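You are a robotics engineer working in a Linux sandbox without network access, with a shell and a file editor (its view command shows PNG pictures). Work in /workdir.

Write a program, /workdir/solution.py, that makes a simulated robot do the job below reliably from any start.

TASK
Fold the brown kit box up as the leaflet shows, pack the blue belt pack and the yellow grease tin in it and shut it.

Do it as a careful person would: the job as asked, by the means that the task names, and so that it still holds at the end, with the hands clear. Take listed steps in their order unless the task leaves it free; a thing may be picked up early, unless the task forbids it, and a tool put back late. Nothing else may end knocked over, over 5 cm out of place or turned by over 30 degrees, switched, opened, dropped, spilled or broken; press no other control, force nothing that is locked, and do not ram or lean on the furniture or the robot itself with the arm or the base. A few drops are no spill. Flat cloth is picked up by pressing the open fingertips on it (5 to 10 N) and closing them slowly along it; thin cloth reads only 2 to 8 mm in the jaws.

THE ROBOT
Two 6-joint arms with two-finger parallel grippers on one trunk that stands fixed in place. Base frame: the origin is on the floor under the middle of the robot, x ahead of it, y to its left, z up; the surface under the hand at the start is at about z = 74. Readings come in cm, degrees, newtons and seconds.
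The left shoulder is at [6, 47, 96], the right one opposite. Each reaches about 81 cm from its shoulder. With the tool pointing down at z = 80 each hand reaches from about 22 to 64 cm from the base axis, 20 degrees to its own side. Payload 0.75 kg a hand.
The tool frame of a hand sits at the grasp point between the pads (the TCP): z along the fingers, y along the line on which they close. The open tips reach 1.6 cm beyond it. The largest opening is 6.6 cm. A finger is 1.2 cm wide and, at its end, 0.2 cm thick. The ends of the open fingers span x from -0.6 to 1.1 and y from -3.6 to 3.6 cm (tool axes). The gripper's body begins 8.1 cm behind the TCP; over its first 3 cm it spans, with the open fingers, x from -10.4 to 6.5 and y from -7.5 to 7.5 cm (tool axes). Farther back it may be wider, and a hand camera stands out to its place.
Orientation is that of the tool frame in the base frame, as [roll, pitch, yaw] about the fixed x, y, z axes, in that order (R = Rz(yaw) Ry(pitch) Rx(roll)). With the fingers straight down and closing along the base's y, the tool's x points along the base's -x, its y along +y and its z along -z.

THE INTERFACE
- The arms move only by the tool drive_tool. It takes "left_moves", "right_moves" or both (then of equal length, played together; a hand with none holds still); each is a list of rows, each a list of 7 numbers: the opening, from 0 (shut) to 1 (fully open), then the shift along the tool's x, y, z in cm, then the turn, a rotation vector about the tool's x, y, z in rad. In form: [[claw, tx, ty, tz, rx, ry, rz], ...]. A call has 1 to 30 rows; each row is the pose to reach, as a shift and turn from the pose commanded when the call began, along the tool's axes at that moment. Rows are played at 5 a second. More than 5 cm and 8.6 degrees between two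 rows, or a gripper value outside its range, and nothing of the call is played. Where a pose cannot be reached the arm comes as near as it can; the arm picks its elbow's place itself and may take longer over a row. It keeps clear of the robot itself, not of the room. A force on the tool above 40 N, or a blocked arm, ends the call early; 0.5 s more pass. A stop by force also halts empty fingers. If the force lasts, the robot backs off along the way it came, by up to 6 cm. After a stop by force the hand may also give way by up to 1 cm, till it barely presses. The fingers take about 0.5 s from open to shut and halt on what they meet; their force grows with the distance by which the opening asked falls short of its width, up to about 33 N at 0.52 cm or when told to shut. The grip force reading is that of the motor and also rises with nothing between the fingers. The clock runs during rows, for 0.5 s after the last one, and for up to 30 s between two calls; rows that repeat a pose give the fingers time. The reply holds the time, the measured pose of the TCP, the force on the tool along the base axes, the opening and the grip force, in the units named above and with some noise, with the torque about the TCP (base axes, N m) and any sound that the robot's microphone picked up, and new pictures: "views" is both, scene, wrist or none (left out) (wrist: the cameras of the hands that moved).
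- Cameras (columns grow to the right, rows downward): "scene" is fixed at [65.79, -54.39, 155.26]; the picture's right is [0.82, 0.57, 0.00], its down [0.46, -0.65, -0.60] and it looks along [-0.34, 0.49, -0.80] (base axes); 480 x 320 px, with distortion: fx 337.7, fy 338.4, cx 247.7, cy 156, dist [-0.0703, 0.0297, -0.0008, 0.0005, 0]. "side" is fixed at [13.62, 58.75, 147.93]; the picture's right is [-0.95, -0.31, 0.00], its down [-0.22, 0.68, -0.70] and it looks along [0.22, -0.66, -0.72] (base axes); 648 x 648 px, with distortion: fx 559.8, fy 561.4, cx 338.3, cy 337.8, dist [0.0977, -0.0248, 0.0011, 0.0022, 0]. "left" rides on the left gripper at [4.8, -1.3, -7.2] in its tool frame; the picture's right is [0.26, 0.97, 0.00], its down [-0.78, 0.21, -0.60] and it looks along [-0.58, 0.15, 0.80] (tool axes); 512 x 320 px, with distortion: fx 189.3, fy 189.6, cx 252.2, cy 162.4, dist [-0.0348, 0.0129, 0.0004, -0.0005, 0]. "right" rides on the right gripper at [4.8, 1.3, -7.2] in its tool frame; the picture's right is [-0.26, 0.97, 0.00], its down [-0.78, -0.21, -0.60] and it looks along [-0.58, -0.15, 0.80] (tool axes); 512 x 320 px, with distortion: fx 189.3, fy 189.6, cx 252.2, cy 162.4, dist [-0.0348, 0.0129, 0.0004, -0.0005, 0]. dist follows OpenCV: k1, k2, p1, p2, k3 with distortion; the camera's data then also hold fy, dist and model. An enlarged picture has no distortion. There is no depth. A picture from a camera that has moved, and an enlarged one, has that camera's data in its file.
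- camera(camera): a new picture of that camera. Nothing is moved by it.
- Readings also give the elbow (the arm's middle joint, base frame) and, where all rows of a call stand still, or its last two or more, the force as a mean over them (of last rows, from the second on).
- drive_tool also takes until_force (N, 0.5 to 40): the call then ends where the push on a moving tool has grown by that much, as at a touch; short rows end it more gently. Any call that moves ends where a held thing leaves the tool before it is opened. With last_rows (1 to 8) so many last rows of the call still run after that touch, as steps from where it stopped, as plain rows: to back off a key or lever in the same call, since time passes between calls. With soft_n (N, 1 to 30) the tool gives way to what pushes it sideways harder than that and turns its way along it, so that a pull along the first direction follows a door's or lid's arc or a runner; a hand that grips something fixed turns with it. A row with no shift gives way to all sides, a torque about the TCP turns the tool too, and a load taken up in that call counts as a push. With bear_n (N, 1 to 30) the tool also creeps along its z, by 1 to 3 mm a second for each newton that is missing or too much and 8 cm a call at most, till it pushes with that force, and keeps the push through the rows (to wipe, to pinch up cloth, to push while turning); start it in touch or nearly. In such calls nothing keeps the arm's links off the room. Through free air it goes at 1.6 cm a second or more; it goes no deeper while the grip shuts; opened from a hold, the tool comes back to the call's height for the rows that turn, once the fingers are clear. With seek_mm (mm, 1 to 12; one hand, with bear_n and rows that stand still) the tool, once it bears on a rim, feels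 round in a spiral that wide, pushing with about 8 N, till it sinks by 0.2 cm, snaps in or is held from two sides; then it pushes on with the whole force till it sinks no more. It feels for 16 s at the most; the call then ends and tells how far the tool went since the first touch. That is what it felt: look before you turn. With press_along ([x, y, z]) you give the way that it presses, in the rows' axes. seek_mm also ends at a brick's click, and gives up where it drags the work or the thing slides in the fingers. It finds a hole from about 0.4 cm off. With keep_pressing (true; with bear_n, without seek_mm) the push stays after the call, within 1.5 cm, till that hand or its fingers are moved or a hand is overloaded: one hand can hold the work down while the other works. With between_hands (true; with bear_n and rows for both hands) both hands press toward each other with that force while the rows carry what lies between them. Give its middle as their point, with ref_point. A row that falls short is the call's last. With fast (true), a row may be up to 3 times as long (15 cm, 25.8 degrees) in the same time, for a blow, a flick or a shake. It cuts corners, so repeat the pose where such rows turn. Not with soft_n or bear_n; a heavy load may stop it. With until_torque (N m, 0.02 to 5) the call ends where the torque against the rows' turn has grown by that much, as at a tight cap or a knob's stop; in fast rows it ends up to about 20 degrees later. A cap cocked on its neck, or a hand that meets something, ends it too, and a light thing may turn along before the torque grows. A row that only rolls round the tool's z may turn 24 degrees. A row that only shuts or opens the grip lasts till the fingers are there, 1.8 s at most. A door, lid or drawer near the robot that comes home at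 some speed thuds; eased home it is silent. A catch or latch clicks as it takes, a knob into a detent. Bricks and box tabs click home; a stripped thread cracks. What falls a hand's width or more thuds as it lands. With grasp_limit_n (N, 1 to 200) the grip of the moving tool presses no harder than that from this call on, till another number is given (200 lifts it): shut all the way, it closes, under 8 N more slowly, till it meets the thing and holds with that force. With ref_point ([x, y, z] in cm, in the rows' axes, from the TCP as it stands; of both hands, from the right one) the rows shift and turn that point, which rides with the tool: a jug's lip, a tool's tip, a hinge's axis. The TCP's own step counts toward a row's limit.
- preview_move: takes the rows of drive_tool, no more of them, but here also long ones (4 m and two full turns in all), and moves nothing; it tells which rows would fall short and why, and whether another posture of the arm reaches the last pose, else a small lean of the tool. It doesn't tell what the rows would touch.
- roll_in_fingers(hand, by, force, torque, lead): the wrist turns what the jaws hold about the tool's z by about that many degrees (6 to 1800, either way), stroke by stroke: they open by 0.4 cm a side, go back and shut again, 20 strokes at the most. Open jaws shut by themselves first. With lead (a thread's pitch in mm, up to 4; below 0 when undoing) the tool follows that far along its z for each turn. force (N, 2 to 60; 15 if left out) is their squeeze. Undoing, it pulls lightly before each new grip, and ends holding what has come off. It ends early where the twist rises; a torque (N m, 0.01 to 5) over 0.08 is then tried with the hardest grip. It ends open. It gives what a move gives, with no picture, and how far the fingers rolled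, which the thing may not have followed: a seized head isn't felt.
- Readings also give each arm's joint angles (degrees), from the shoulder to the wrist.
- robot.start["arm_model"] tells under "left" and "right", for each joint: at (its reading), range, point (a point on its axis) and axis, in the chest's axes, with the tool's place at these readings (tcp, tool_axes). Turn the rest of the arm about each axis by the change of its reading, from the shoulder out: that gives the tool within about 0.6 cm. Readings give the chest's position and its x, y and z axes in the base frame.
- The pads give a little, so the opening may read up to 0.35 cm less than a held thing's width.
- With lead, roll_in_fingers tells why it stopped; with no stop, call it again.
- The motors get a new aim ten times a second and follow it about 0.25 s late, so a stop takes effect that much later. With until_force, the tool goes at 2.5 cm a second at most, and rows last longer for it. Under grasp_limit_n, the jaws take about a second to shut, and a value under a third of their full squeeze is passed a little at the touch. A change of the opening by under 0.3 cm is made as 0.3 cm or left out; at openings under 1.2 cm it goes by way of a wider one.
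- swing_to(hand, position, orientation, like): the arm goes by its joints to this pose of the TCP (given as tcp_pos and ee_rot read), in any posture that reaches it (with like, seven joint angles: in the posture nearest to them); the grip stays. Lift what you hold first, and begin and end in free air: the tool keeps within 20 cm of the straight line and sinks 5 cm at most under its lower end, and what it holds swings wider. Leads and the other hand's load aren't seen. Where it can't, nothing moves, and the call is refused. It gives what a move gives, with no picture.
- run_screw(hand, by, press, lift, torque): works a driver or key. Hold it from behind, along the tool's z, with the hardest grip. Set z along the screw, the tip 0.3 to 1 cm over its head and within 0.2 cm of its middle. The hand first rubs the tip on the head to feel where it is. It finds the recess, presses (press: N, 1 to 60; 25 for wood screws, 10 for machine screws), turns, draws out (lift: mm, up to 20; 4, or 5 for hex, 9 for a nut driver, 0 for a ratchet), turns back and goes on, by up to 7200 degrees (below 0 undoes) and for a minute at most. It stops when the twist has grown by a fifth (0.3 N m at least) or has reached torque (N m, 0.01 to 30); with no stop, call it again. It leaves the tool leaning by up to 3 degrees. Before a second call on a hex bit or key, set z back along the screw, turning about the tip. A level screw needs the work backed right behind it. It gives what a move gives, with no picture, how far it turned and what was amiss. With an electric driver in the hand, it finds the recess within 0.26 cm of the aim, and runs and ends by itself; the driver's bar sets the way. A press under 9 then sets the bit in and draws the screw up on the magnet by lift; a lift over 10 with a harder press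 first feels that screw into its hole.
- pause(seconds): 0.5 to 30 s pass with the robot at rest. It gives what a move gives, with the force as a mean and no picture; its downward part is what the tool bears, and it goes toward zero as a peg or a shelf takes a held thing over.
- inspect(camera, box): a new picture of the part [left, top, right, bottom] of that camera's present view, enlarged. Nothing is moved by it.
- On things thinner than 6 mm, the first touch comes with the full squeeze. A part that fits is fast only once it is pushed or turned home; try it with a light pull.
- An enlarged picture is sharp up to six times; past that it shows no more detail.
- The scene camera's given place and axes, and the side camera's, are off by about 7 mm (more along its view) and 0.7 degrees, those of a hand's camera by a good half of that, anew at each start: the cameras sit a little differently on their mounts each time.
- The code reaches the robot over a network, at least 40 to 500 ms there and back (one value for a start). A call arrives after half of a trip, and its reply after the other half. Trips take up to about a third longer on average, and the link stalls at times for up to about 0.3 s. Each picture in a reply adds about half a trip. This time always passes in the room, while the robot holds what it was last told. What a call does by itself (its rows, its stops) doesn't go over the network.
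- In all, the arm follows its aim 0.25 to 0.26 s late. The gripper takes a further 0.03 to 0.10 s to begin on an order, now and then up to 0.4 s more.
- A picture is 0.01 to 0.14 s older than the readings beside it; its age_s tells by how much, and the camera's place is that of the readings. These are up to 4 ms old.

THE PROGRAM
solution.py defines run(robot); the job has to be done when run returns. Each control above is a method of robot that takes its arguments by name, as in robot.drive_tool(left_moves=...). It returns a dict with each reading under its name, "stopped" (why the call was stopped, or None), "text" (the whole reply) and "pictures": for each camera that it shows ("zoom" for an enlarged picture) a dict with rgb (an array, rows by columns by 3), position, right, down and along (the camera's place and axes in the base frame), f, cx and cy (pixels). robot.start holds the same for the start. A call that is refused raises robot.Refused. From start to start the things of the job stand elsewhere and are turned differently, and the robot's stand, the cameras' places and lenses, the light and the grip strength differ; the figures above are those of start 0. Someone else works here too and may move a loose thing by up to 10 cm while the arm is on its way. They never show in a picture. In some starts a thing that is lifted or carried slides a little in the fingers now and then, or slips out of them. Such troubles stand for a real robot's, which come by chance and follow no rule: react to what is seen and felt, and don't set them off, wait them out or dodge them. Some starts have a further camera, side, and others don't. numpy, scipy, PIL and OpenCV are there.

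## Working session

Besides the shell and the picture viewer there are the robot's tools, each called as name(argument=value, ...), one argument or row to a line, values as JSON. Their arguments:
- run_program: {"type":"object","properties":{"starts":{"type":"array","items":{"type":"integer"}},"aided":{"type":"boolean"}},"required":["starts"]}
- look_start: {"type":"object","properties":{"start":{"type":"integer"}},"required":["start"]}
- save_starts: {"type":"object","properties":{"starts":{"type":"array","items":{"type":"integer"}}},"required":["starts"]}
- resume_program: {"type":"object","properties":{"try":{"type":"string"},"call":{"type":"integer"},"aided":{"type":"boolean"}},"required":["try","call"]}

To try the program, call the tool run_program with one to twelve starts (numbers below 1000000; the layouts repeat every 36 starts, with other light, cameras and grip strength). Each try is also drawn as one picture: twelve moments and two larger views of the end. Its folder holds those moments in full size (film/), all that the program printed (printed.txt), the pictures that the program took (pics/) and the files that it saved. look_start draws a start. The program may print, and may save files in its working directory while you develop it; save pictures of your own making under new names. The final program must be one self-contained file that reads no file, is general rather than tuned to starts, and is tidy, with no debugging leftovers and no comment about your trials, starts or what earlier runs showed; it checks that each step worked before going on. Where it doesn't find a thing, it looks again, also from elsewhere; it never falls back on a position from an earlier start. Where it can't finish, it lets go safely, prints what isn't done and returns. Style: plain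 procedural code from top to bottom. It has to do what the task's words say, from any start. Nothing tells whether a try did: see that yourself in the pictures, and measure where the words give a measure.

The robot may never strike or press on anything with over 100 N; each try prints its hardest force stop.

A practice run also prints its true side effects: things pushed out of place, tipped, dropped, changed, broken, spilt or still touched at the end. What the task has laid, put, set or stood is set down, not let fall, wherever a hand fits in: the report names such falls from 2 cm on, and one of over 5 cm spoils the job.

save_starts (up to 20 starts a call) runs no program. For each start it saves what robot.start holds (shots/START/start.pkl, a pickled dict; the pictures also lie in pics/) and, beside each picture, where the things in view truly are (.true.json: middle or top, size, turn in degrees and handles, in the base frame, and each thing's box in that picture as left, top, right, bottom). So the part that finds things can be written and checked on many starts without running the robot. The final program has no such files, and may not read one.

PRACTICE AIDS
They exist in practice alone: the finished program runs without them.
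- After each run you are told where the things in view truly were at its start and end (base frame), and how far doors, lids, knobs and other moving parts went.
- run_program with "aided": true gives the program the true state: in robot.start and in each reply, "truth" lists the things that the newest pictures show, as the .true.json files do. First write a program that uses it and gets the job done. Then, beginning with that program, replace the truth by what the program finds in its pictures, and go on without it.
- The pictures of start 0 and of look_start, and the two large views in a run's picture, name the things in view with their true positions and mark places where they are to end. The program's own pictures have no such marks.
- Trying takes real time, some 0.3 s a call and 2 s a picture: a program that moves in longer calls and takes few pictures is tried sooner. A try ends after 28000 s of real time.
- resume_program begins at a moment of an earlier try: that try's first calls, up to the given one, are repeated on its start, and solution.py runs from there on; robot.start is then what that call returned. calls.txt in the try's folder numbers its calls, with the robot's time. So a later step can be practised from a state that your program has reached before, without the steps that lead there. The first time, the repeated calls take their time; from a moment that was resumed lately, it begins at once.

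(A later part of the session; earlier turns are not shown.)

```bash
cd /workdir && ls && ls src dev old old/src1 && cat mk.sh lg.sh && wc -l src/* && cat src/a_base.py src/b_box.py
```

```text
__pycache__
dev
lg.sh
mk.sh
old
pics
runs
shots
solution.py
src
start0
v
dev:
collect1.py
devlib.py
e1.py
e10.py
e11.py
e12.py
e13.py
e14.py
e15.py
e16.py
e17.py
e18.py
e19.py
e2.py
e20.py
e21.py
e22.py
e23.py
e24.py
e25.py
e26.py
e27.py
e3.py
e4.py
e5.py
e6.py
e7.py
e8.py
e9.py
geo.py
kin.py
lib0.py
lib1.py
lidlib.py
mont.py
off.py
ortho.py
sheet.py
summ.py
t1.py
t10.py
t11.py
t12.py
t13.py
t14.py
t15.py
t16.py
t17.py
t18.py
t19.py
t2.py
t20.py
t21.py
t3.py
t4.py
t5.py
t6.py
t7.py
t8.py
t9.py
util.py
vis.py
x1.py

old:
devlib1.py
src1

old/src1:
a_base.py
b_box.py
c_move.py
d_see.py
e_plan.py
f_shift.py
g_fold.py

src:
a_base.py
b_box.py
c_move.py
d_room.py
e_see.py
f_look.py
g_plan.py
i_fold.py
j_lid.py
#!/bin/bash
cd /workdir; cat src/[a-y]_*.py dev/devlib.py "$@" > solution.py; python3 -m py_compile solution.py
#!/bin/bash
cd /workdir; d=$(ls -d runs/* | tail -1); cat $d/log.txt
  138 src/a_base.py
   78 src/b_box.py
  127 src/c_move.py
  171 src/d_room.py
  322 src/e_see.py
  230 src/f_look.py
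  148 src/g_plan.py
  218 src/i_fold.py
   48 src/j_lid.py
 1480 total
"""Fold the kit box, pack the belt pack and the grease tin in it, and shut it.

Lengths are in cm. The box frame has its origin under the middle of the box's
floor, x toward the right side wall, y toward the lid and z up.
"""
import re
from itertools import product
from types import SimpleNamespace

import cv2
import numpy as np
from scipy.ndimage import map_coordinates, maximum_filter
from scipy.optimize import least_squares
from scipy.spatial import cKDTree
from scipy.spatial.distance import cdist
from scipy.spatial.transform import Rotation

TABLE = 74.0
HANDS = ("left", "right")
SIGN = {"left": -1, "right": 1}
OTHER = {"left": "right", "right": "left"}
UP = np.array([0.0, 0.0, 1.0])

now = SimpleNamespace()  # all that is known of the robot and the work


class Trouble(Exception):
    """A step that could not be done."""


# ---------------------------------------------------------------- small geometry

def vec(*values):
    return np.array(values, float)


def length(v):
    return np.linalg.norm(v, axis=-1)


def unit(v):
    return v / length(v)[..., None]


def turn(rotvec):
    return cv2.Rodrigues(np.asarray(rotvec, float))[0]


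def rotvec_of(R):
    return Rotation.from_matrix(R).as_rotvec()


def rot_y(a):
    c, s, o = np.cos(a), np.sin(a), np.zeros(np.shape(a))
    return np.stack([c, o, s, o, o + 1, o, -s, o, c], -1).reshape(*o.shape, 3, 3)


def rot_z(a):
    c, s, o = np.cos(a), np.sin(a), np.zeros(np.shape(a))
    return np.stack([c, -s, o, s, c, o, o, o, o + 1], -1).reshape(*o.shape, 3, 3)


def frame(z, y):
    """Axes with this z, and y as near to the given one as can be."""
    x = unit(np.cross(y, z))
    return np.stack([x, np.cross(unit(z), x), unit(z)], -1)


def grid(*ranges):
    """Every combination of some values, one to a row."""
    return np.stack(np.meshgrid(*ranges, indexing="ij"), -1).reshape(-1, len(ranges)).astype(float)


DOWN = frame(-UP, vec(0, 1, 0))  # the tool's axes with the fingers straight down


# ---------------------------------------------------------------- the arms' geometry

UPPER, BEND, FORE, HAND = 30.585, np.arctan2(5.955, 30), 30.0, 19.97
Q_LOW = np.radians([-175, -104, 2, -175, -105, -175])
Q_HIGH = np.radians([175, 70, 178, 175, 126, 175])
OPENING = 6.6
TIP = vec(0.25, 0, 1.6)  # the end of the shut fingers, in tool axes


def shoulder(hand):
    return vec(6, -47 * SIGN[hand], 96)


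def links(hand, q):
    """The TCP, the tool's axes, and a point and an axis for each joint."""
    s, q = SIGN[hand], np.moveaxis(q, -1, 0)
    waist = rot_z(s * q[0])
    base = shoulder(hand) + 0 * waist[..., 2]
    elbow = base + (waist @ rot_y(q[1] + BEND))[..., 2] * UPPER
    fore = waist @ rot_y(q[1] + q[2])
    wrist = elbow + fore[..., 2] * FORE
    rolled = fore @ rot_z(s * q[3])
    R = rolled @ rot_y(q[4]) @ rot_z(s * q[5])
    points = [base, base, elbow, wrist, wrist, wrist]
    axes = [s * waist[..., 2], waist[..., 1], waist[..., 1], s * fore[..., 2], rolled[..., 1], s * R[..., 2]]
    return wrist + R[..., 2] * HAND, R, np.stack(points, -2), np.stack(axes, -2)


def forward(hand, q):
    return links(hand, q)[:2]


def inverse(hand, p, R):
    """The joint angles for a pose, with the wrist bent down; they are NaN where it is out of reach."""
    s = SIGN[hand]
    w = p - R[..., 2] * HAND - shoulder(hand)
    d = length(w)
    d = np.where((d > 8) & (d < UPPER + FORE - 0.01), d, np.nan)
    waist = np.arctan2(w[..., 1], w[..., 0])
    lift = np.arccos(w[..., 2] / d) - np.arccos((UPPER ** 2 + d * d - FORE ** 2) / (2 * UPPER * d)) - BEND
    elbow = np.pi + BEND - np.arccos((UPPER ** 2 + FORE ** 2 - d * d) / (2 * UPPER * FORE))
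    M = np.swapaxes(rot_z(waist) @ rot_y(lift + elbow), -1, -2) @ R
    return np.stack([s * waist, lift, elbow, s * np.arctan2(M[..., 1, 2], M[..., 0, 2]),
                     np.arccos(np.clip(M[..., 2, 2], -1, 1)), s * np.arctan2(M[..., 2, 1], -M[..., 2, 0])], -1)


def joint_torques(hand, q, force):
    """What a force (N) at the fingertips asks of each joint (N m)."""
    p, R, points, axes = links(hand, q)
    return np.sum(np.cross(axes, (p + R @ TIP)[..., None, :] - points) * force[..., None, :], -1) / 100


def weight_torques(hand, q):
    """What the arm's own weight puts on each joint (N m)."""
    _, R, points, axes = links(hand, q)
    base, elbow, wrist = (points[..., i, :] for i in (0, 2, 3))
    masses = [(0.8, base + 0.7 * (elbow - base), 2), (0.8, elbow + 0.55 * (wrist - elbow), 3),
              (0.85, wrist + R @ vec(-1, 0, 8.5), 6)]
    return -0.0981 * sum(np.cross(axes, centre[..., None, :] - points)[..., 2] * mass * (np.arange(6) < carried_by)
                         for mass, centre, carried_by in masses)


# ---------------------------------------------------------------- the box's geometry

CARD = 0.3  # the card's thickness


def make_panels():
    """Each panel of the flat blank: what it hangs on, its crease, the way out from it, its outline."""
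    panels = {}

    def add(name, parent, pivot, out, outline):
        outline = np.array(outline, float)
        if np.sum(outline[:, 0] * np.roll(outline[:, 1], -1) - outline[:, 1] * np.roll(outline[:, 0], -1)) < 0:
            outline = outline[::-1]
        panels[name] = SimpleNamespace(parent=parent, pivot=vec(*pivot, CARD / 2), out=vec(*out, 0),
                                       axis=vec(out[1], -out[0], 0), outline=outline)

    def strip(y0, x0, y1, x1):
        return [(x0, y0), (x1, y1), (-x1, y1), (-x0, y0)]

    add("floor", None, (0, 0), (0, 1), strip(-7.66, 9.15, 7.65, 9.15))
    add("front", "floor", (0, -7.66), (0, -1), strip(-7.66, 9.25, -12.96, 9.25))
    add("top", "front", (0, -12.96), (0, -1), strip(-12.96, 8.9, -13.64, 8.9))
    add("inner", "top", (0, -13.64), (0, -1), strip(-13.64, 8.87, -18.85, 8.6))
    add("back", "floor", (0, 7.65), (0, 1), strip(7.65, 9.2, 12.96, 9.2))
    add("lid", "back", (0, 12.96), (0, 1), strip(12.96, 8.75, 27.25, 8.75))
    add("flap", "lid", (0, 27.25), (0, 1), strip(27.25, 8.25, 31.7, 7.05))
    ear = [(9.55, 7.32), (14.32, 7.32), (14.32, 11.27), (13.3, 13.25), (9.55, 13.25)]
    wing = [(8.7, 13.5), (9.65, 13.73), (10.53, 14.3), (11.43, 15.27), (12.38, 16.73), (13.25, 18.48),
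            (13.25, 24.8), (8.7, 26.6)]
    for s in (1, -1):
        add(("side", s), "floor", (9.15 * s, 0), (s, 0),
            [(9.15 * s, -7.32), (14.5 * s, -7.32), (14.5 * s, 7.32), (9.15 * s, 7.32)])
        for end in (1, -1):
            add(("ear", s, end), ("side", s), (11.9 * s, 7.32 * end), (0, end), [(x * s, y * end) for x, y in ear])
        add(("wing", s), "lid", (8.7 * s, 20), (s, 0), [(x * s, y) for x, y in wing])
    return panels


PANELS = make_panels()


def chain(name):
    """A panel and all that it hangs on."""
    return [name] + chain(PANELS[name].parent) if name else []


def placements(angles):
    """For each panel the turn and shift that take it from the flat blank to its folded place."""
    placed = {"floor": (np.eye(3), np.zeros(3))}
    for name, panel in PANELS.items():
        if panel.parent:
            R, t = placed[panel.parent]
            fold = turn(panel.axis * np.radians(angles[name]))
            placed[name] = R @ fold, t + R @ (panel.pivot - fold @ panel.pivot)
    return placed


def box_axes(pose=None):
    x, y, yaw = now.box if pose is None else pose
    return rot_z(yaw), vec(x, y, TABLE)


def world(x, y, z):
    """A point of the box frame in the base frame."""
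    R, t = box_axes()
    return t + R @ vec(x, y, z)


def way(x, y, z):
    """A direction of the box frame in the base frame."""
    return box_axes()[0] @ vec(x, y, z)


def in_box(p):
    R, t = box_axes()
    return (p - t) @ R
```

```bash
cd /workdir && cat src/c_move.py src/d_room.py
```

```text
# ---------------------------------------------------------------- moving the arms

STIFFNESS = vec(100, 265, 227, 100, 95, 15)  # N m per rad
SAG = np.radians([0, 0.145, 0.17, 0.6, 1.0, 1.0])  # rad per N m of the arm's weight
STICK = np.radians([0.22, 0.75, 0.42, 0.15, 0.11, 0.33])  # how far friction holds each joint back


def read_joints(hand):
    """The motors' angles, taken from the TCP's reading since that has more digits."""
    r = now.reading
    rough = np.radians(np.delete(r[hand + "_joint angles"], 2))
    R = Rotation.from_euler("xyz", r[hand + "_ee_rot"], degrees=True).as_matrix()
    fine = inverse(hand, vec(*r[hand + "_tcp_pos"]), R)
    return fine if np.abs(fine - rough).max() < 0.005 else rough


def true_joints(hand):
    return read_joints(hand) + now.arm[hand].offset


def jaws(hand):
    return now.reading[hand + "_gripper_width"]


def tip_at(hand, side=0):
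    """Where the end of the fingers is, in the box frame: their middle, or the finger on one side."""
    p, R = forward(hand, true_joints(hand))
    return in_box(p + R @ (TIP + vec(0, side * jaws(hand) / 2, 0)))


def take_over(hand):
    """Start following an arm from where it rests; a swing on the spot makes its commanded pose known."""
    arm = now.arm[hand]
    q = read_joints(hand)
    p, R = forward(hand, q - SAG * weight_torques(hand, q))
    now.reading = now.robot.swing_to(hand=hand, position=p.tolist(),
                                     orientation=Rotation.from_matrix(R).as_euler("xyz", degrees=True).tolist())
    arm.commanded = p, R
    arm.q = true_joints(hand)
    arm.grip = min(1.0, jaws(hand) / (OPENING - 0.05))
    arm.drift = np.zeros(6)
    arm.push = np.zeros(3)


def step(q, grip, push=(0, 0, 0)):
    """One row of a path: joint angles, the opening (0 to 1) and a force to exert."""
    return SimpleNamespace(q=q, grip=grip, push=vec(*push))


def line(hand, poses, pace=1.0, start=None):
    """Rows along straight lines through poses: (TCP, axes, opening), or with a force as a fourth."""
    last = start or now.arm[hand]
    grip, push = last.grip, last.push
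    p, R = forward(hand, last.q)
    path = []
    for p1, R1, grip1, *force in poses:
        push1 = force[0] if force else np.zeros(3)
        swing = rotvec_of(R.T @ R1)
        n = int(max(length(p1 - p) / pace, np.degrees(length(swing)) / min(6, 5 * pace),
                    length(push1 - push) / 4, abs(grip1 - grip) / 0.3) - 1e-3) + 1
        ks = np.arange(1, n + 1) / n
        qs = inverse(hand, p + ks[:, None] * (p1 - p), np.array([R @ turn(k * swing) for k in ks]))
        if np.isnan(qs).any():
            raise Trouble("the %s hand can't reach" % hand)
        path += [step(q, grip + k * (grip1 - grip), push + k * (push1 - push)) for q, k in zip(qs, ks)]
        p, R, grip, push = p1, R1, grip1, push1
    return path


def glide(hand, q0, q1, grip):
    """Rows along a straight line in the joints."""
    p, R = forward(hand, np.linspace(q0, q1, 9))
    far = length(np.diff(p, axis=0)).max() * 8
    wide = length(rotvec_of(np.swapaxes(R[:-1], 1, 2) @ R[1:])).max() * 8
    n = int(max(far / 3.5, np.degrees(wide) / 7)) + 1
    return [step(q, grip) for q in np.linspace(q0, q1, n + 1)[1:]]


def aims(hand, path):
    """The poses to command so that the soft, sticking joints follow a path, and each joint's way of moving."""
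    arm = now.arm[hand]
    q = np.array([row.q for row in path])
    load = joint_torques(hand, q, np.array([row.push for row in path])) / STIFFNESS
    drifts = [arm.drift]
    for change in np.diff(np.vstack([arm.q, q]), axis=0):
        drifts.append(np.clip(drifts[-1] + change / np.radians(0.1), -1, 1))
    drifts = np.array(drifts[1:])
    return list(zip(*forward(hand, q - arm.offset - SAG * weight_torques(hand, q) + STICK * drifts + load), drifts))


def play(paths, rest=1, carrying=False):
    """Play paths of one or both hands together; `rest` more rows let them settle."""
    count = max(len(path) for path in paths.values()) + rest
    paths = {hand: path + path[-1:] * (count - len(path)) for hand, path in paths.items()}
    wanted = {hand: aims(hand, path) for hand, path in paths.items()}
    rows = []
    before = {hand: now.arm[hand].commanded for hand in paths}
    for i in range(count):
        shifts = {h: (wanted[h][i][0] - before[h][0], rotvec_of(before[h][1].T @ wanted[h][i][1])) for h in paths}
        n = int(max(max(length(d) / 4.8, np.degrees(length(w)) / 8.3) for d, w in shifts.values())) + 1
        for k in np.arange(1, n + 1) / n:
            rows.append((i, {h: (before[h][0] + k * d, before[h][1] @ turn(k * w)) for h, (d, w) in shifts.items()}))
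        before = rows[-1][1]
    for first in range(0, len(rows), 30):
        part = rows[first:first + 30]
        moves = {}
        for hand, path in paths.items():
            p0, R0 = now.arm[hand].commanded
            moves[hand + "_moves"] = [[float(np.clip(path[i].grip, 0, 1)), *(R0.T @ (poses[hand][0] - p0)).tolist(),
                                       *rotvec_of(R0.T @ poses[hand][1]).tolist()] for i, poses in part]
        now.reading = now.robot.drive_tool(**moves, views="none")
        now.clicks += sum(said.count("click") for said in re.findall("heard:.*", now.reading["text"]))
        why = now.reading["stopped"]
        if why:
            for hand in paths:
                take_over(hand)
            if carrying or "left the tool" not in why:  # card that slides between the fingers counts as held
                raise Trouble("a hand was " + why)
            i = part[min(int(re.search(r"\d+", why).group()), len(part)) - 1][0]
            return play({hand: path[i:] for hand, path in paths.items()}, 0)
        i, poses = part[-1]
        for hand, path in paths.items():
            arm = now.arm[hand]
            arm.commanded, arm.drift = poses[hand], wanted[hand][i][2]
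            arm.q, arm.grip, arm.push = path[i].q, path[i].grip, path[i].push


# ---------------------------------------------------------------- keeping clear of things

# An arm is a row of balls: three for each finger, the camera, the gripper's body, and the forearm.
FINGER_BALLS = [(0.25, 0.3, 0.4, 0.75), (0.2, 0.7, -1.8, 1.4), (0.2, 1.2, -5, 2.2)]
HAND_BALLS = np.array([(x, s * y, z, r) for s in (1, -1) for x, y, z, r in FINGER_BALLS]
                      + [(4.8, 0, -8.2, 1.8)] + [(0, y, -9.6, 2.2) for y in (-5.5, -2.7, 0, 2.7, 5.5)]
                      + [(-8.6, 0, -11.5, 3), (-4.5, 0, -12.5, 2.5), (0, 0, -13, 3.6), (0, 0, -17, 3.2)])
RADII = np.r_[HAND_BALLS[:, 3], np.full(7, 3.3)]
PLATE = vec(17, 83.5)  # the front and the top of the plate that the arms stand on


def hand_balls(hand, p, R, grip):
    local = HAND_BALLS[:, :3] + np.zeros(np.shape(grip) + (1, 1))
    local[..., :6, 1] += np.multiply.outer(grip, vec(1, 1, 1, -1, -1, -1) * OPENING / 2)
    local[..., 6, 1] = 1.3 * SIGN[hand]
    return p[..., None, :] + local @ np.swapaxes(R, -1, -2)


def balls(hand, q, grip):
    p, R, points, _ = links(hand, q)
    forearm = np.linspace(points[..., 3, :], points[..., 2, :], 7, axis=-2)
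    return np.concatenate([hand_balls(hand, p, R, grip), forearm], -2)


def arm_gap(ones, others):
    """How far each of some postures of one arm stays from all of some postures of the other."""
    gaps = cdist(ones.reshape(-1, 3), others.reshape(-1, 3)) - np.resize(RADII, others.size // 3)
    return (gaps.min(1).reshape(ones.shape[:-1]) - RADII).min(-1)


def leaflet_gap(points):
    """How far points are from the leaflet and the stand behind it."""
    if now.leaflet is None:
        return np.full(points.shape[:-1], np.inf)
    local = (points - now.leaflet.foot) @ now.leaflet.axes
    local[..., 0] = np.abs(local[..., 0])
    return length(np.maximum(local - (21.3, 29.8, 0), 0)) - now.leaflet.doubt


def thing_gap(thing, points):
    local = np.abs((points - vec(*thing.pose[:2], TABLE)) @ rot_z(thing.pose[2]))
    return length(np.maximum(local - thing.size * (0.5, 0.5, 1), 0))


def room_gap(centres, things=None):
    """How far an arm's balls stay from the table, the robot's plate, the leaflet and the loose things."""
    x, z = centres[..., 0], centres[..., 2]
    gaps = [np.where(np.arange(len(RADII)) < 6, np.inf, z - TABLE), leaflet_gap(centres),
            np.hypot(np.maximum(x - PLATE[0], 0), np.maximum(z - PLATE[1], 0))]
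    gaps += [thing_gap(thing, centres) + 0.3 for thing in (now.things if things is None else things)]
    return (np.min(gaps, 0) - RADII).min(-1)


def make_patches():
    """Points spread over each panel."""
    patches = {}
    for name, panel in PANELS.items():
        low, high = panel.outline.min(0), panel.outline.max(0)
        spots = grid(*(np.linspace(a + 0.01, b - 0.01, int((b - a) / 0.8) + 2) for a, b in zip(low, high)))
        patches[name] = np.array([(u, v, CARD / 2) for u, v in spots
                                  if cv2.pointPolygonTest(panel.outline.astype(np.float32), (u, v), True) > -0.3])
    return patches


PATCHES = make_patches()


def card_points(bends=None, skip=()):
    """Points all over the card, in the box frame, with some creases changed and what hangs on others left out."""
    return np.vstack([PATCHES[name] @ A.T + b for name, (A, b) in placements({**now.angles, **(bends or {})}).items()
                      if not set(chain(name)) & set(skip)])


def raised(points):
    return cKDTree(np.vstack([points[points[:, 2] > 0.7], (0, 0, -99)]))


def card_gap(centres, card, touchable=None):
    """How far balls in the box frame stay from the raised card; the fingers may have less of it to avoid."""
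    def gap(tree, part):
        return (tree.query(centres[..., part, :], distance_upper_bound=9)[0] - RADII[part]).min(-1)

    return np.minimum(gap(touchable or card, slice(6)) + 0.6, gap(card, slice(6, centres.shape[-2])))


def joint_cost(q):
    """How awkward postures are (near a limit, or with a straight elbow or wrist): 0 when easy."""
    margin = np.degrees(np.minimum(q - Q_LOW - np.radians([0, 0, 21, 0, 116, 0]), Q_HIGH - q).min(-1)) - 7
    cost = np.maximum(0, 1 - margin / 18) + 0.1 * np.maximum(0, np.abs(q[..., 3]) - 1) + 0.05 * np.abs(q[..., 5])
    return np.where(margin >= 0, cost, np.inf)


def tightness(gap, enough):
    return np.where(gap < 0, np.inf, 2 * np.maximum(0, 1 - gap / enough) ** 2)


def free_gap(hand, q, grip, card):
    """How close postures come to anything at all, the other arm included."""
    other = now.arm[OTHER[hand]]
    centres = balls(hand, q, grip)
    return np.min([arm_gap(centres, balls(OTHER[hand], other.q, other.grip)) - 1, room_gap(centres),
                   card_gap(in_box(centres), card), centres[..., :6, 2].min(-1) - TABLE - 1], 0)


def rest_joints(hand, x=30, y=36, z=100):
    return inverse(hand, vec(x, -y * SIGN[hand], z), DOWN)


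def ways_out(hand, q, grip):
    """Short paths from a posture up into free air."""
    p, R = forward(hand, q)
    start = step(q, grip)
    yield [start]
    for height, direction in product((4, 8, 12, 17), (UP, -R[:, 2])):
        try:
            path = [start] + line(hand, [(p + direction * height, R, grip)], 2.0, start)
        except Trouble:
            continue
        qs = np.array([row.q for row in path])
        if np.minimum(qs - Q_LOW, Q_HIGH - qs).min() > 0.02 and np.abs(np.diff(qs, axis=0)).max() < 0.5:
            yield path


def route(hand, q, grip):
    """A path to a posture that keeps clear of everything, as far as its two ends allow."""
    def gap(path):
        return free_gap(hand, np.array([row.q for row in path]), np.array([row.grip for row in path]), card).min()

    arm, card = now.arm[hand], raised(card_points())
    ends = []
    for end in ((arm.q, arm.grip), (q, grip)):
        paths = list(ways_out(hand, *end))
        allowed = min(1.0, gap(paths[0])) - 0.15
        ends.append([(path, len(path) + 40 * max(0, allowed - gap(path))) for path in paths])
    vias = [[]] + [[rest_joints(hand, *place)] for place in ((34, 22, 98), (30, 36, 100), (30, 40, 108))]
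    options = [(a + b + 12 * i, up, via, down[::-1]) for (up, a), (down, b) in product(*ends)
               for i, via in enumerate(vias)]
    best = np.inf, None
    for cost, up, via, down in sorted(options, key=lambda option: option[0]):
        if cost >= best[0]:
            break
        qs = [up[-1].q, *via, down[0].q]
        across = [row for a, b in zip(qs, qs[1:]) for row in glide(hand, a, b, grip)]
        cost += 40 * max(0, 2 - gap(up[-1:] + across))
        if cost < best[0]:
            best = cost, up[1:] + across + down[1:]
    return best[1]


def travel(hand, q, grip, rest=0):
    """Move through free air to a posture and check that the arm got there."""
    play({hand: route(hand, q, grip)}, rest)
    if length(forward(hand, true_joints(hand))[0] - forward(hand, q)[0]) > 2:
        raise Trouble("the %s arm was held up on its way" % hand)


def let_go(hand):
    """Ease off, and lift the fingers from what they pressed on."""
    arm = now.arm[hand]
    if arm.hold:
        p, R = forward(hand, true_joints(hand))
        arm.hold = None
        play({hand: line(hand, [(p + UP * 0.1, R, arm.grip), (p + UP * 1.6, R, arm.grip)])}, rest=0)


def retire(hand):
    let_go(hand)
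    if np.abs(now.arm[hand].q - rest_joints(hand)).max() > 0.1:
        travel(hand, rest_joints(hand), 1)
```

```bash
cd /workdir && cat src/e_see.py
```

```text
# ---------------------------------------------------------------- pictures

def project(cam, points):
    """Pixels of points that are given in the camera's axes."""
    z = np.maximum(points[..., 2], 0.01)
    x, y = points[..., 0] / z, points[..., 1] / z
    k1, k2, p1, p2, k3 = cam["dist"]
    r2 = np.minimum(x * x + y * y, 3)
    k = 1 + r2 * (k1 + r2 * (k2 + r2 * k3))
    return np.stack([cam["f"] * (x * k + 2 * p1 * x * y + p2 * (r2 + 2 * x * x)) + cam["cx"],
                     cam["fy"] * (y * k + p1 * (r2 + 2 * y * y) + 2 * p2 * x * y) + cam["cy"]], -1)


def sample(image, pixels, order=1):
    return map_coordinates(image, [pixels[..., 1], pixels[..., 0]], order=order)


def given_pose(cam):
    return vec(*cam["position"]), np.column_stack([cam["right"], cam["down"], cam["along"]])


def note_camera(hand, cam):
    """Keep a hand camera's lens and its given place on the tool."""
    p, R = forward(hand, read_joints(hand))
    eye, axes = given_pose(cam)
    now.arm[hand].camera = SimpleNamespace(cam=cam, at=(eye - p) @ R, axes=R.T @ axes, error=np.zeros(6))


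def camera_pose(hand, q, error=None):
    camera = now.arm[hand].camera
    error = camera.error if error is None else error
    p, R = forward(hand, q)
    return p + R @ (camera.at + camera.axes @ error[:3]), R @ (camera.axes @ turn(error[3:]))


def past_fingers(hand, width):
    """Which pixels of a hand's camera look past its own fingers."""
    camera = now.arm[hand].camera
    clear = np.zeros(camera.cam["rgb"].shape[:2], np.uint8)
    clear[2:-2, 2:-2] = 1
    finger = np.vstack([grid((-0.9, 1.4), (-0.3, 0.6), (1.9,)), grid((-2.6, 2.6), (-0.3, 3.5), (-4.5,))])
    for side in (1, -1):
        pixels = project(camera.cam, ((finger + (0, width / 2, 0)) * (1, side, 1) - camera.at) @ camera.axes)
        cv2.fillConvexPoly(clear, cv2.convexHull(pixels.astype(np.int32)), 0)
    return clear


def develop(hand, cam):
    """A hand camera's picture in white balance, with how the arms stood when it was taken."""
    rgb = cv2.GaussianBlur(cam["rgb"].astype(np.float32), (0, 0), 0.7) + 8
    tint = np.log(rgb / rgb[..., 1:2])
    grey = (rgb[..., 1] > 55) & (np.abs(tint[..., 0] - tint[..., 2]) < 0.3)
    if grey.any():
        rgb /= np.exp(np.median(tint[grey], axis=0))
    camera, other = now.arm[hand].camera, now.arm[OTHER[hand]]
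    eye, axes = given_pose(cam)
    R = axes @ camera.axes.T
    return SimpleNamespace(hand=hand, cam=cam, q=inverse(hand, eye - R @ camera.at, R), rgb=rgb,
                           warmth=np.log(rgb[..., 0] / rgb[..., 2]), brown=rgb[..., 0] - rgb[..., 2],
                           clear=past_fingers(hand, jaws(hand)) * (rgb.max(-1) > 34),
                           beside=balls(OTHER[hand], other.q, other.grip))


def shoot(hand):
    return develop(hand, now.robot.camera(camera=hand)["pictures"][hand])


def viewpoint(shot):
    return camera_pose(shot.hand, shot.q + now.arm[shot.hand].offset)


def pixels_of(shot, points):
    eye, axes = viewpoint(shot)
    return project(shot.cam, (points - eye) @ axes)


def in_sight(eye, points, beside):
    """Which points are hidden neither by the other arm, nor by the robot's plate, nor by the leaflet."""
    rays = points - eye
    along = np.maximum(unit(rays) @ (beside - eye).T, 0)
    free = (length(beside - eye) ** 2 - along ** 2 > (RADII + 1) ** 2).all(-1)
    free &= (eye[0] + rays[..., 0] * (PLATE[1] - eye[2]) / rays[..., 2] > PLATE[0]) | (points[..., 2] > PLATE[1])
    return free & np.all([leaflet_gap(eye + k * rays) > 0 for k in (0.7, 0.85, 1)], 0)


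def cardness(shot, pixels):
    """From -1 where a picture is grey to 1 where it has the colour of card; 0 where it doesn't tell."""
    return sample(np.clip((shot.warmth - 0.22) / 0.12, -1, 1) * shot.clear, pixels)


# ---------------------------------------------------------------- seeing the box

REACH = 45  # outlines are drawn this far from the box's middle


def make_rim():
    """Points along the panels' edges: their panel, and their place on both faces, twice a little apart."""
    names, points = [], []
    for name, panel in PANELS.items():
        for a, b in zip(panel.outline, np.roll(panel.outline, -1, 0)):
            for t in np.arange(0.35, length(b - a) - 0.25, 0.5):
                p, ahead = a + unit(b - a) * t, a + unit(b - a) * (t + 0.05)
                if not (p[1] < -18.8 and 3.1 < abs(p[0]) < 7.1):  # the tabs stand out here
                    names.append(list(PANELS).index(name))
                    points.append([(*spot, z) for z in (0, CARD) for spot in (p, ahead)])
    return np.array(names), np.array(points)


RIM_PANEL, RIM = make_rim()


def folded(panels, points, angles):
    turns, shifts = (np.array(column)[panels] for column in zip(*placements(angles).values()))
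    return points @ np.swapaxes(turns, 1, 2) + shifts[:, None]


def hanging_on(name, panels):
    return np.array([name in chain(panel) for panel in PANELS])[panels]


def shadow(eye, points):
    """The places on the table that lie behind points, seen from an eye; all in the box frame."""
    return eye[:2] + (points[..., :2] - eye[:2]) * eye[2] / np.maximum(eye[2] - points[..., 2:], 3)


def silhouette(eye, angles, cell):
    """A map of the table in the box frame, with 1 where the card hides it from an eye."""
    mask = np.zeros((int(2 * REACH / cell) + 1,) * 2, np.uint8)
    for name, (A, b) in placements(angles).items():
        corners = np.array([(*spot, z) for spot in PANELS[name].outline for z in (0, CARD)]) @ A.T + b
        cv2.fillConvexPoly(mask, cv2.convexHull((16 * (shadow(eye, corners) + REACH) / cell).astype(np.int32)), 1, 8, 4)
    return mask


def outline(eye, angles):
    """The rim points that an eye sees against the table: panel, place when flat, place now, and the way out."""
    placed = folded(RIM_PANEL, RIM, angles)
    spots, mask = shadow(eye, placed), silhouette(eye, angles, 0.1)
    across = unit((spots[:, 1] - spots[:, 0]) @ vec(0, 1, -1, 0).reshape(2, 2) + 1e-9)
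    found = []
    for out in (across, -across):
        face = 2 * (np.sum((spots[:, 2] - spots[:, 0]) * out, -1) > 0)
        each = np.arange(len(face))
        covered = [sample(mask, (spots[each, face] + d * out + REACH) / 0.1, 0) for d in (-0.7, -0.2, 0.2, 0.6, 1.1)]
        keep = (np.transpose(covered) == (1, 1, 0, 0, 0)).all(-1)
        found.append([column[keep] for column in (RIM_PANEL, RIM[each, face], placed[each, face], out)])
    return [np.concatenate(column) for column in zip(*found)]


def ground(shot, pose, cell, reach=REACH):
    """What a picture says of card on the table round a pose, as a map."""
    R, t = box_axes(pose)
    steps = np.arange(int(2 * reach / cell) + 1) * cell - reach
    points = grid(steps, steps, (0,))[:, (1, 0, 2)] @ R.T + t
    told = cardness(shot, pixels_of(shot, points)) * in_sight(viewpoint(shot)[0], points, shot.beside)
    return told.reshape(len(steps), -1).astype(np.float32)


def matches(shot, pose, turns, far):
    """How well the card's silhouette fits a picture for some turns, and shifts in cm up to far, from a pose."""
    told = ground(shot, (*pose[:2], 0), 1, REACH + far)
    scores = []
    for yaw in pose[2] + turns:
        R, t = box_axes((*pose[:2], yaw))
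        mask = silhouette((viewpoint(shot)[0] - t) @ R, now.angles, 0.25).astype(np.float32)
        mask = cv2.warpAffine(mask, cv2.getRotationMatrix2D((4 * REACH,) * 2, -np.degrees(yaw), 1), mask.shape)
        mask = cv2.blur(2 * mask - cv2.dilate(mask, np.ones((21, 21))), (4, 4))[::4, ::4]
        scores.append(cv2.matchTemplate(told, np.ascontiguousarray(mask), cv2.TM_CCORR))
    return np.array(scores)


def best_match(scores, pose, turns):
    k, row, column = np.unravel_index(scores.argmax(), scores.shape)
    far = scores.shape[1] // 2
    return pose + (column - far, row - far, turns[k])


def search(shot, pose, far):
    turns = np.radians(np.arange(-4, 5) * far / 3)
    return best_match(matches(shot, pose, turns, far), pose, turns)


def guess_angle(shot, name, expected):
    """The angle of a crease at which the silhouette fits a picture best; in doubt, the one that is expected."""
    told, eye = ground(shot, now.box, 0.3), in_box(viewpoint(shot)[0])
    return max(np.arange(0.0, 125, 4), key=lambda angle: np.sum(told * silhouette(eye, {**now.angles, name: angle}, 0.3))
               - 0.3 * abs(angle - expected))


def find_edges(shot, pixels, normals, reach):
    """The nearest fall from brown to grey across each of some places in a picture, and whether there is one."""
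    steps = np.arange(-reach - 1, reach + 1.01, 0.5)
    lines = pixels[:, None] + normals[:, None] * steps[:, None]
    profile = sample(shot.brown, lines)
    fall = profile[:, :-4] - profile[:, 4:]
    inside, outside = (cardness(shot, lines[:, 2:-2] + d * normals[:, None]) for d in (-2.5, 3))
    best = np.clip((fall * (inside > 0) * (outside < 0)).argmax(1), 1, fall.shape[1] - 2)
    before, peak, after = (fall[np.arange(len(best)), best + k] for k in (-1, 0, 1))
    fine = np.clip((before - after) / (2 * (before - 2 * peak + after) - 1e-6), -1, 1)
    edges = pixels + normals * (steps[best + 2] + fine / 2)[:, None]
    return edges, (peak > 5) & (cardness(shot, edges - 2.5 * normals) > 0) & (cardness(shot, edges + 3 * normals) < 0)


def fit_outline(shot, pose, doubt, loose=()):
    """Lay the card's outline on the edges in a picture, by a small motion of it and by bending loose creases."""
    R, t = box_axes(pose)
    eye, axes = viewpoint(shot)
    doubt = np.r_[doubt, np.full(len(loose), 4.0)]

    def bent(x):
        return {**now.angles, **{name: now.angles[name] + change for name, change in zip(loose, x[6:])}}

    def pixels(x, points):
        return project(shot.cam, ((points @ turn(np.radians(x[3:6])).T + x[:3]) @ R.T + t - eye) @ axes)

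    def misses(x):
        at = pixels(x, folded(panels[good], flat[good, None], bent(x))[:, 0])
        return np.r_[np.sum((at - edges[good]) * normals[good], -1), x / doubt]

    x = np.zeros(len(doubt))
    for reach in (12, 7, 4, 2.5):
        local_eye = ((eye - t) @ R - x[:3]) @ turn(np.radians(x[3:6]))
        panels, flat, points, out = outline(local_eye, bent(x))
        behind = shadow(local_eye, points)
        at, ahead = (pixels(x, np.c_[behind + d, np.zeros(len(out))]) for d in (0, out[:, ::-1] * (-0.05, 0.05)))
        normals = unit((ahead - at)[:, ::-1] * (1, -1) + 1e-9)
        normals *= np.sign(np.sum(normals * (pixels(x, np.c_[behind + 0.1 * out, np.zeros(len(out))]) - at), -1))[:, None]
        shown = sample(shot.clear, at + 4 * normals, 0) * sample(shot.clear, at - 3 * normals, 0) > 0
        shown &= in_sight(eye, points @ R.T + t, shot.beside)
        edges, good = find_edges(shot, at, normals, reach)
        good &= shown
        fit = least_squares(misses, x, loss="cauchy", f_scale=max(0.5, reach / 4), x_scale=doubt, xtol=1e-3, ftol=1e-4)
        x = fit.x
    close = np.abs(fit.fun[:-len(x)]) < 1.2
    return SimpleNamespace(shot=shot, axes=R @ turn(np.radians(x[3:6])), origin=t + R @ x[:3], angles=bent(x),
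                           information=fit.jac.T @ fit.jac, count=close.sum(), share=close.sum() / (shown.sum() + 5),
                           panels=panels[good][close])


def pose_of(fit):
    """Where on the table a fitted outline lies."""
    yaw = np.arctan2(-fit.axes[0, 1], fit.axes[1, 1])
    return vec(*fit.origin[:2], now.box[2] + (yaw - now.box[2] + np.pi) % (2 * np.pi) - np.pi)


# ---------------------------------------------------------------- seeing the leaflet and the loose things

SIZES = {"belt pack": vec(10, 4.8, 2), "grease tin": vec(4.7, 4.7, 2)}


def find_leaflet(shots, doubt):
    """Find the leaflet by its print: three rows of three brown drawings with white between them."""
    def slope(yaw):
        return rot_z(yaw) @ turn((np.radians(63), 0, 0))

    drawings = (grid((-13.3, 0, 13.3), (4.7, 13.9, 22.8), (0,))[:, None] + grid((-1.3, 1.3), (-1, 1), (0,)))
    white = np.vstack([grid((-19.7, -6.7, 6.7, 19.7), np.linspace(1.5, 26, 7), (0,)),
                       grid((-16, -11, -3, 3, 11, 16), (9.3, 18.4), (0,))])
    spots = np.vstack([drawings.reshape(-1, 3), white])
    signs = np.where(np.arange(len(spots)) < 36, 1, -1)

    def scores(poses):
        points = np.c_[poses[:, :2], np.full(len(poses), TABLE)][:, None] + spots @ np.swapaxes(slope(poses[:, 2]), 1, 2)
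        told = np.array([cardness(shot, pixels_of(shot, points)) for shot in shots])
        return (told.sum(0) / (np.abs(told).sum(0) + 0.5)) @ signs / len(spots)

    poses = grid(np.arange(36, 80, 2.0), np.arange(-30, 54, 2.0), np.radians(np.arange(-126, -20, 7)))
    for size in (1, 0.4, 0):
        merit = scores(poses)
        best = poses[np.argsort(-merit)[:8]]
        poses = (best[:, None] + size * grid(*[np.linspace(-1.4, 1.4, 5)] * 2, np.radians(np.linspace(-4, 4, 5))))
        poses = poses.reshape(-1, 3)
    x, y, yaw = best.mean(0)
    return SimpleNamespace(foot=vec(x, y, TABLE), axes=slope(yaw), doubt=doubt, merit=merit.max())


def spot_thing(shot, name):
    """The pose of the belt pack or the grease tin where a picture shows all of it, else None."""
    red, green, blue = np.moveaxis(shot.rgb, -1, 0)
    tinted = (blue > 1.45 * red) & (blue > 1.2 * green) if name == "belt pack" else (green > 2.2 * blue) & (red > green)
    mask = cv2.morphologyEx((tinted * shot.clear).astype(np.uint8), cv2.MORPH_CLOSE, np.ones((3, 3)))
    (eye, axes), cam, size = viewpoint(shot), shot.cam, SIZES[name]
    lens = vec(cam["f"], 0, cam["cx"], 0, cam["fy"], cam["cy"], 0, 0, 1).reshape(3, 3)
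    fingers = 1 - past_fingers(shot.hand, OPENING)
    for contour in sorted(cv2.findContours(mask, cv2.RETR_EXTERNAL, cv2.CHAIN_APPROX_NONE)[0], key=len)[:-6:-1]:
        hull = cv2.convexHull(contour)[:, 0]
        rays = np.c_[cv2.undistortPoints(hull[:, None].astype(float), lens, vec(*cam["dist"]))[:, 0], np.ones(len(hull))]
        rays = rays @ axes.T
        if len(contour) < 30 or rays[:, 2].max() > -0.3 or sample(cv2.dilate(fingers, np.ones((5, 5))), hull, 0).any():
            continue
        points = eye + rays * (TABLE + size[2] / 2 - eye[2]) / rays[:, 2:]
        centre, sides, angle = cv2.minAreaRect(points[:, :2].astype(np.float32))
        excess = np.sort(sides)[::-1] - size[:2]
        if excess.min() > -0.9 and excess.max() < 2.2 and in_sight(eye, points, shot.beside).all():
            return SimpleNamespace(name=name, size=size, pose=vec(*centre, np.radians(angle + 90 * (sides[0] < sides[1]))),
                                   slant=length(eye[:2] - centre) / (eye[2] - TABLE))
    return None


def find_table_edge(shots):
    """The table's near edge as a line (inward normal, distance): a straight step in brightness that all
    pictures put in the same place. Where none shows, the line is laid along what lies on the table."""
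    R, t = box_axes()
    lying = np.vstack([card_points() @ R.T + t] + [vec(*thing.pose[:2], TABLE) for thing in now.things])
    best = -np.inf, None
    for heading in np.arctan2(*now.leaflet.axes[1::-1, 1]) + np.radians(np.arange(-18, 19, 1.5)):
        axes = rot_z(heading)
        nearest = (lying @ axes[:, 0]).min()
        inward = np.arange(nearest - 24, nearest + 2, 0.3)
        points = (grid(inward, t @ axes[:, 1] + np.arange(-45, 25, 2.0), (TABLE,)) @ axes.T).reshape(len(inward), -1, 3)
        total, count = 0, 0
        for shot in shots:
            pixels = pixels_of(shot, points)
            grey = (cardness(shot, pixels) < -0.5) & in_sight(viewpoint(shot)[0], points, shot.beside)
            light = np.log(sample(shot.rgb[..., 1], pixels) + 1)
            both = grey[:-4] & grey[4:]
            total, count = total + both * np.clip(light[4:] - light[:-4], -0.2, 0.2), count + both
        step = np.abs(total / (count + 1)).sum(1) / ((count > 0).sum(1) + 8)
        if step.max() > best[0]:
            best = step.max(), SimpleNamespace(normal=axes[:, 0], distance=inward[step.argmax() + 2], merit=step.max())
    return best[1]
```

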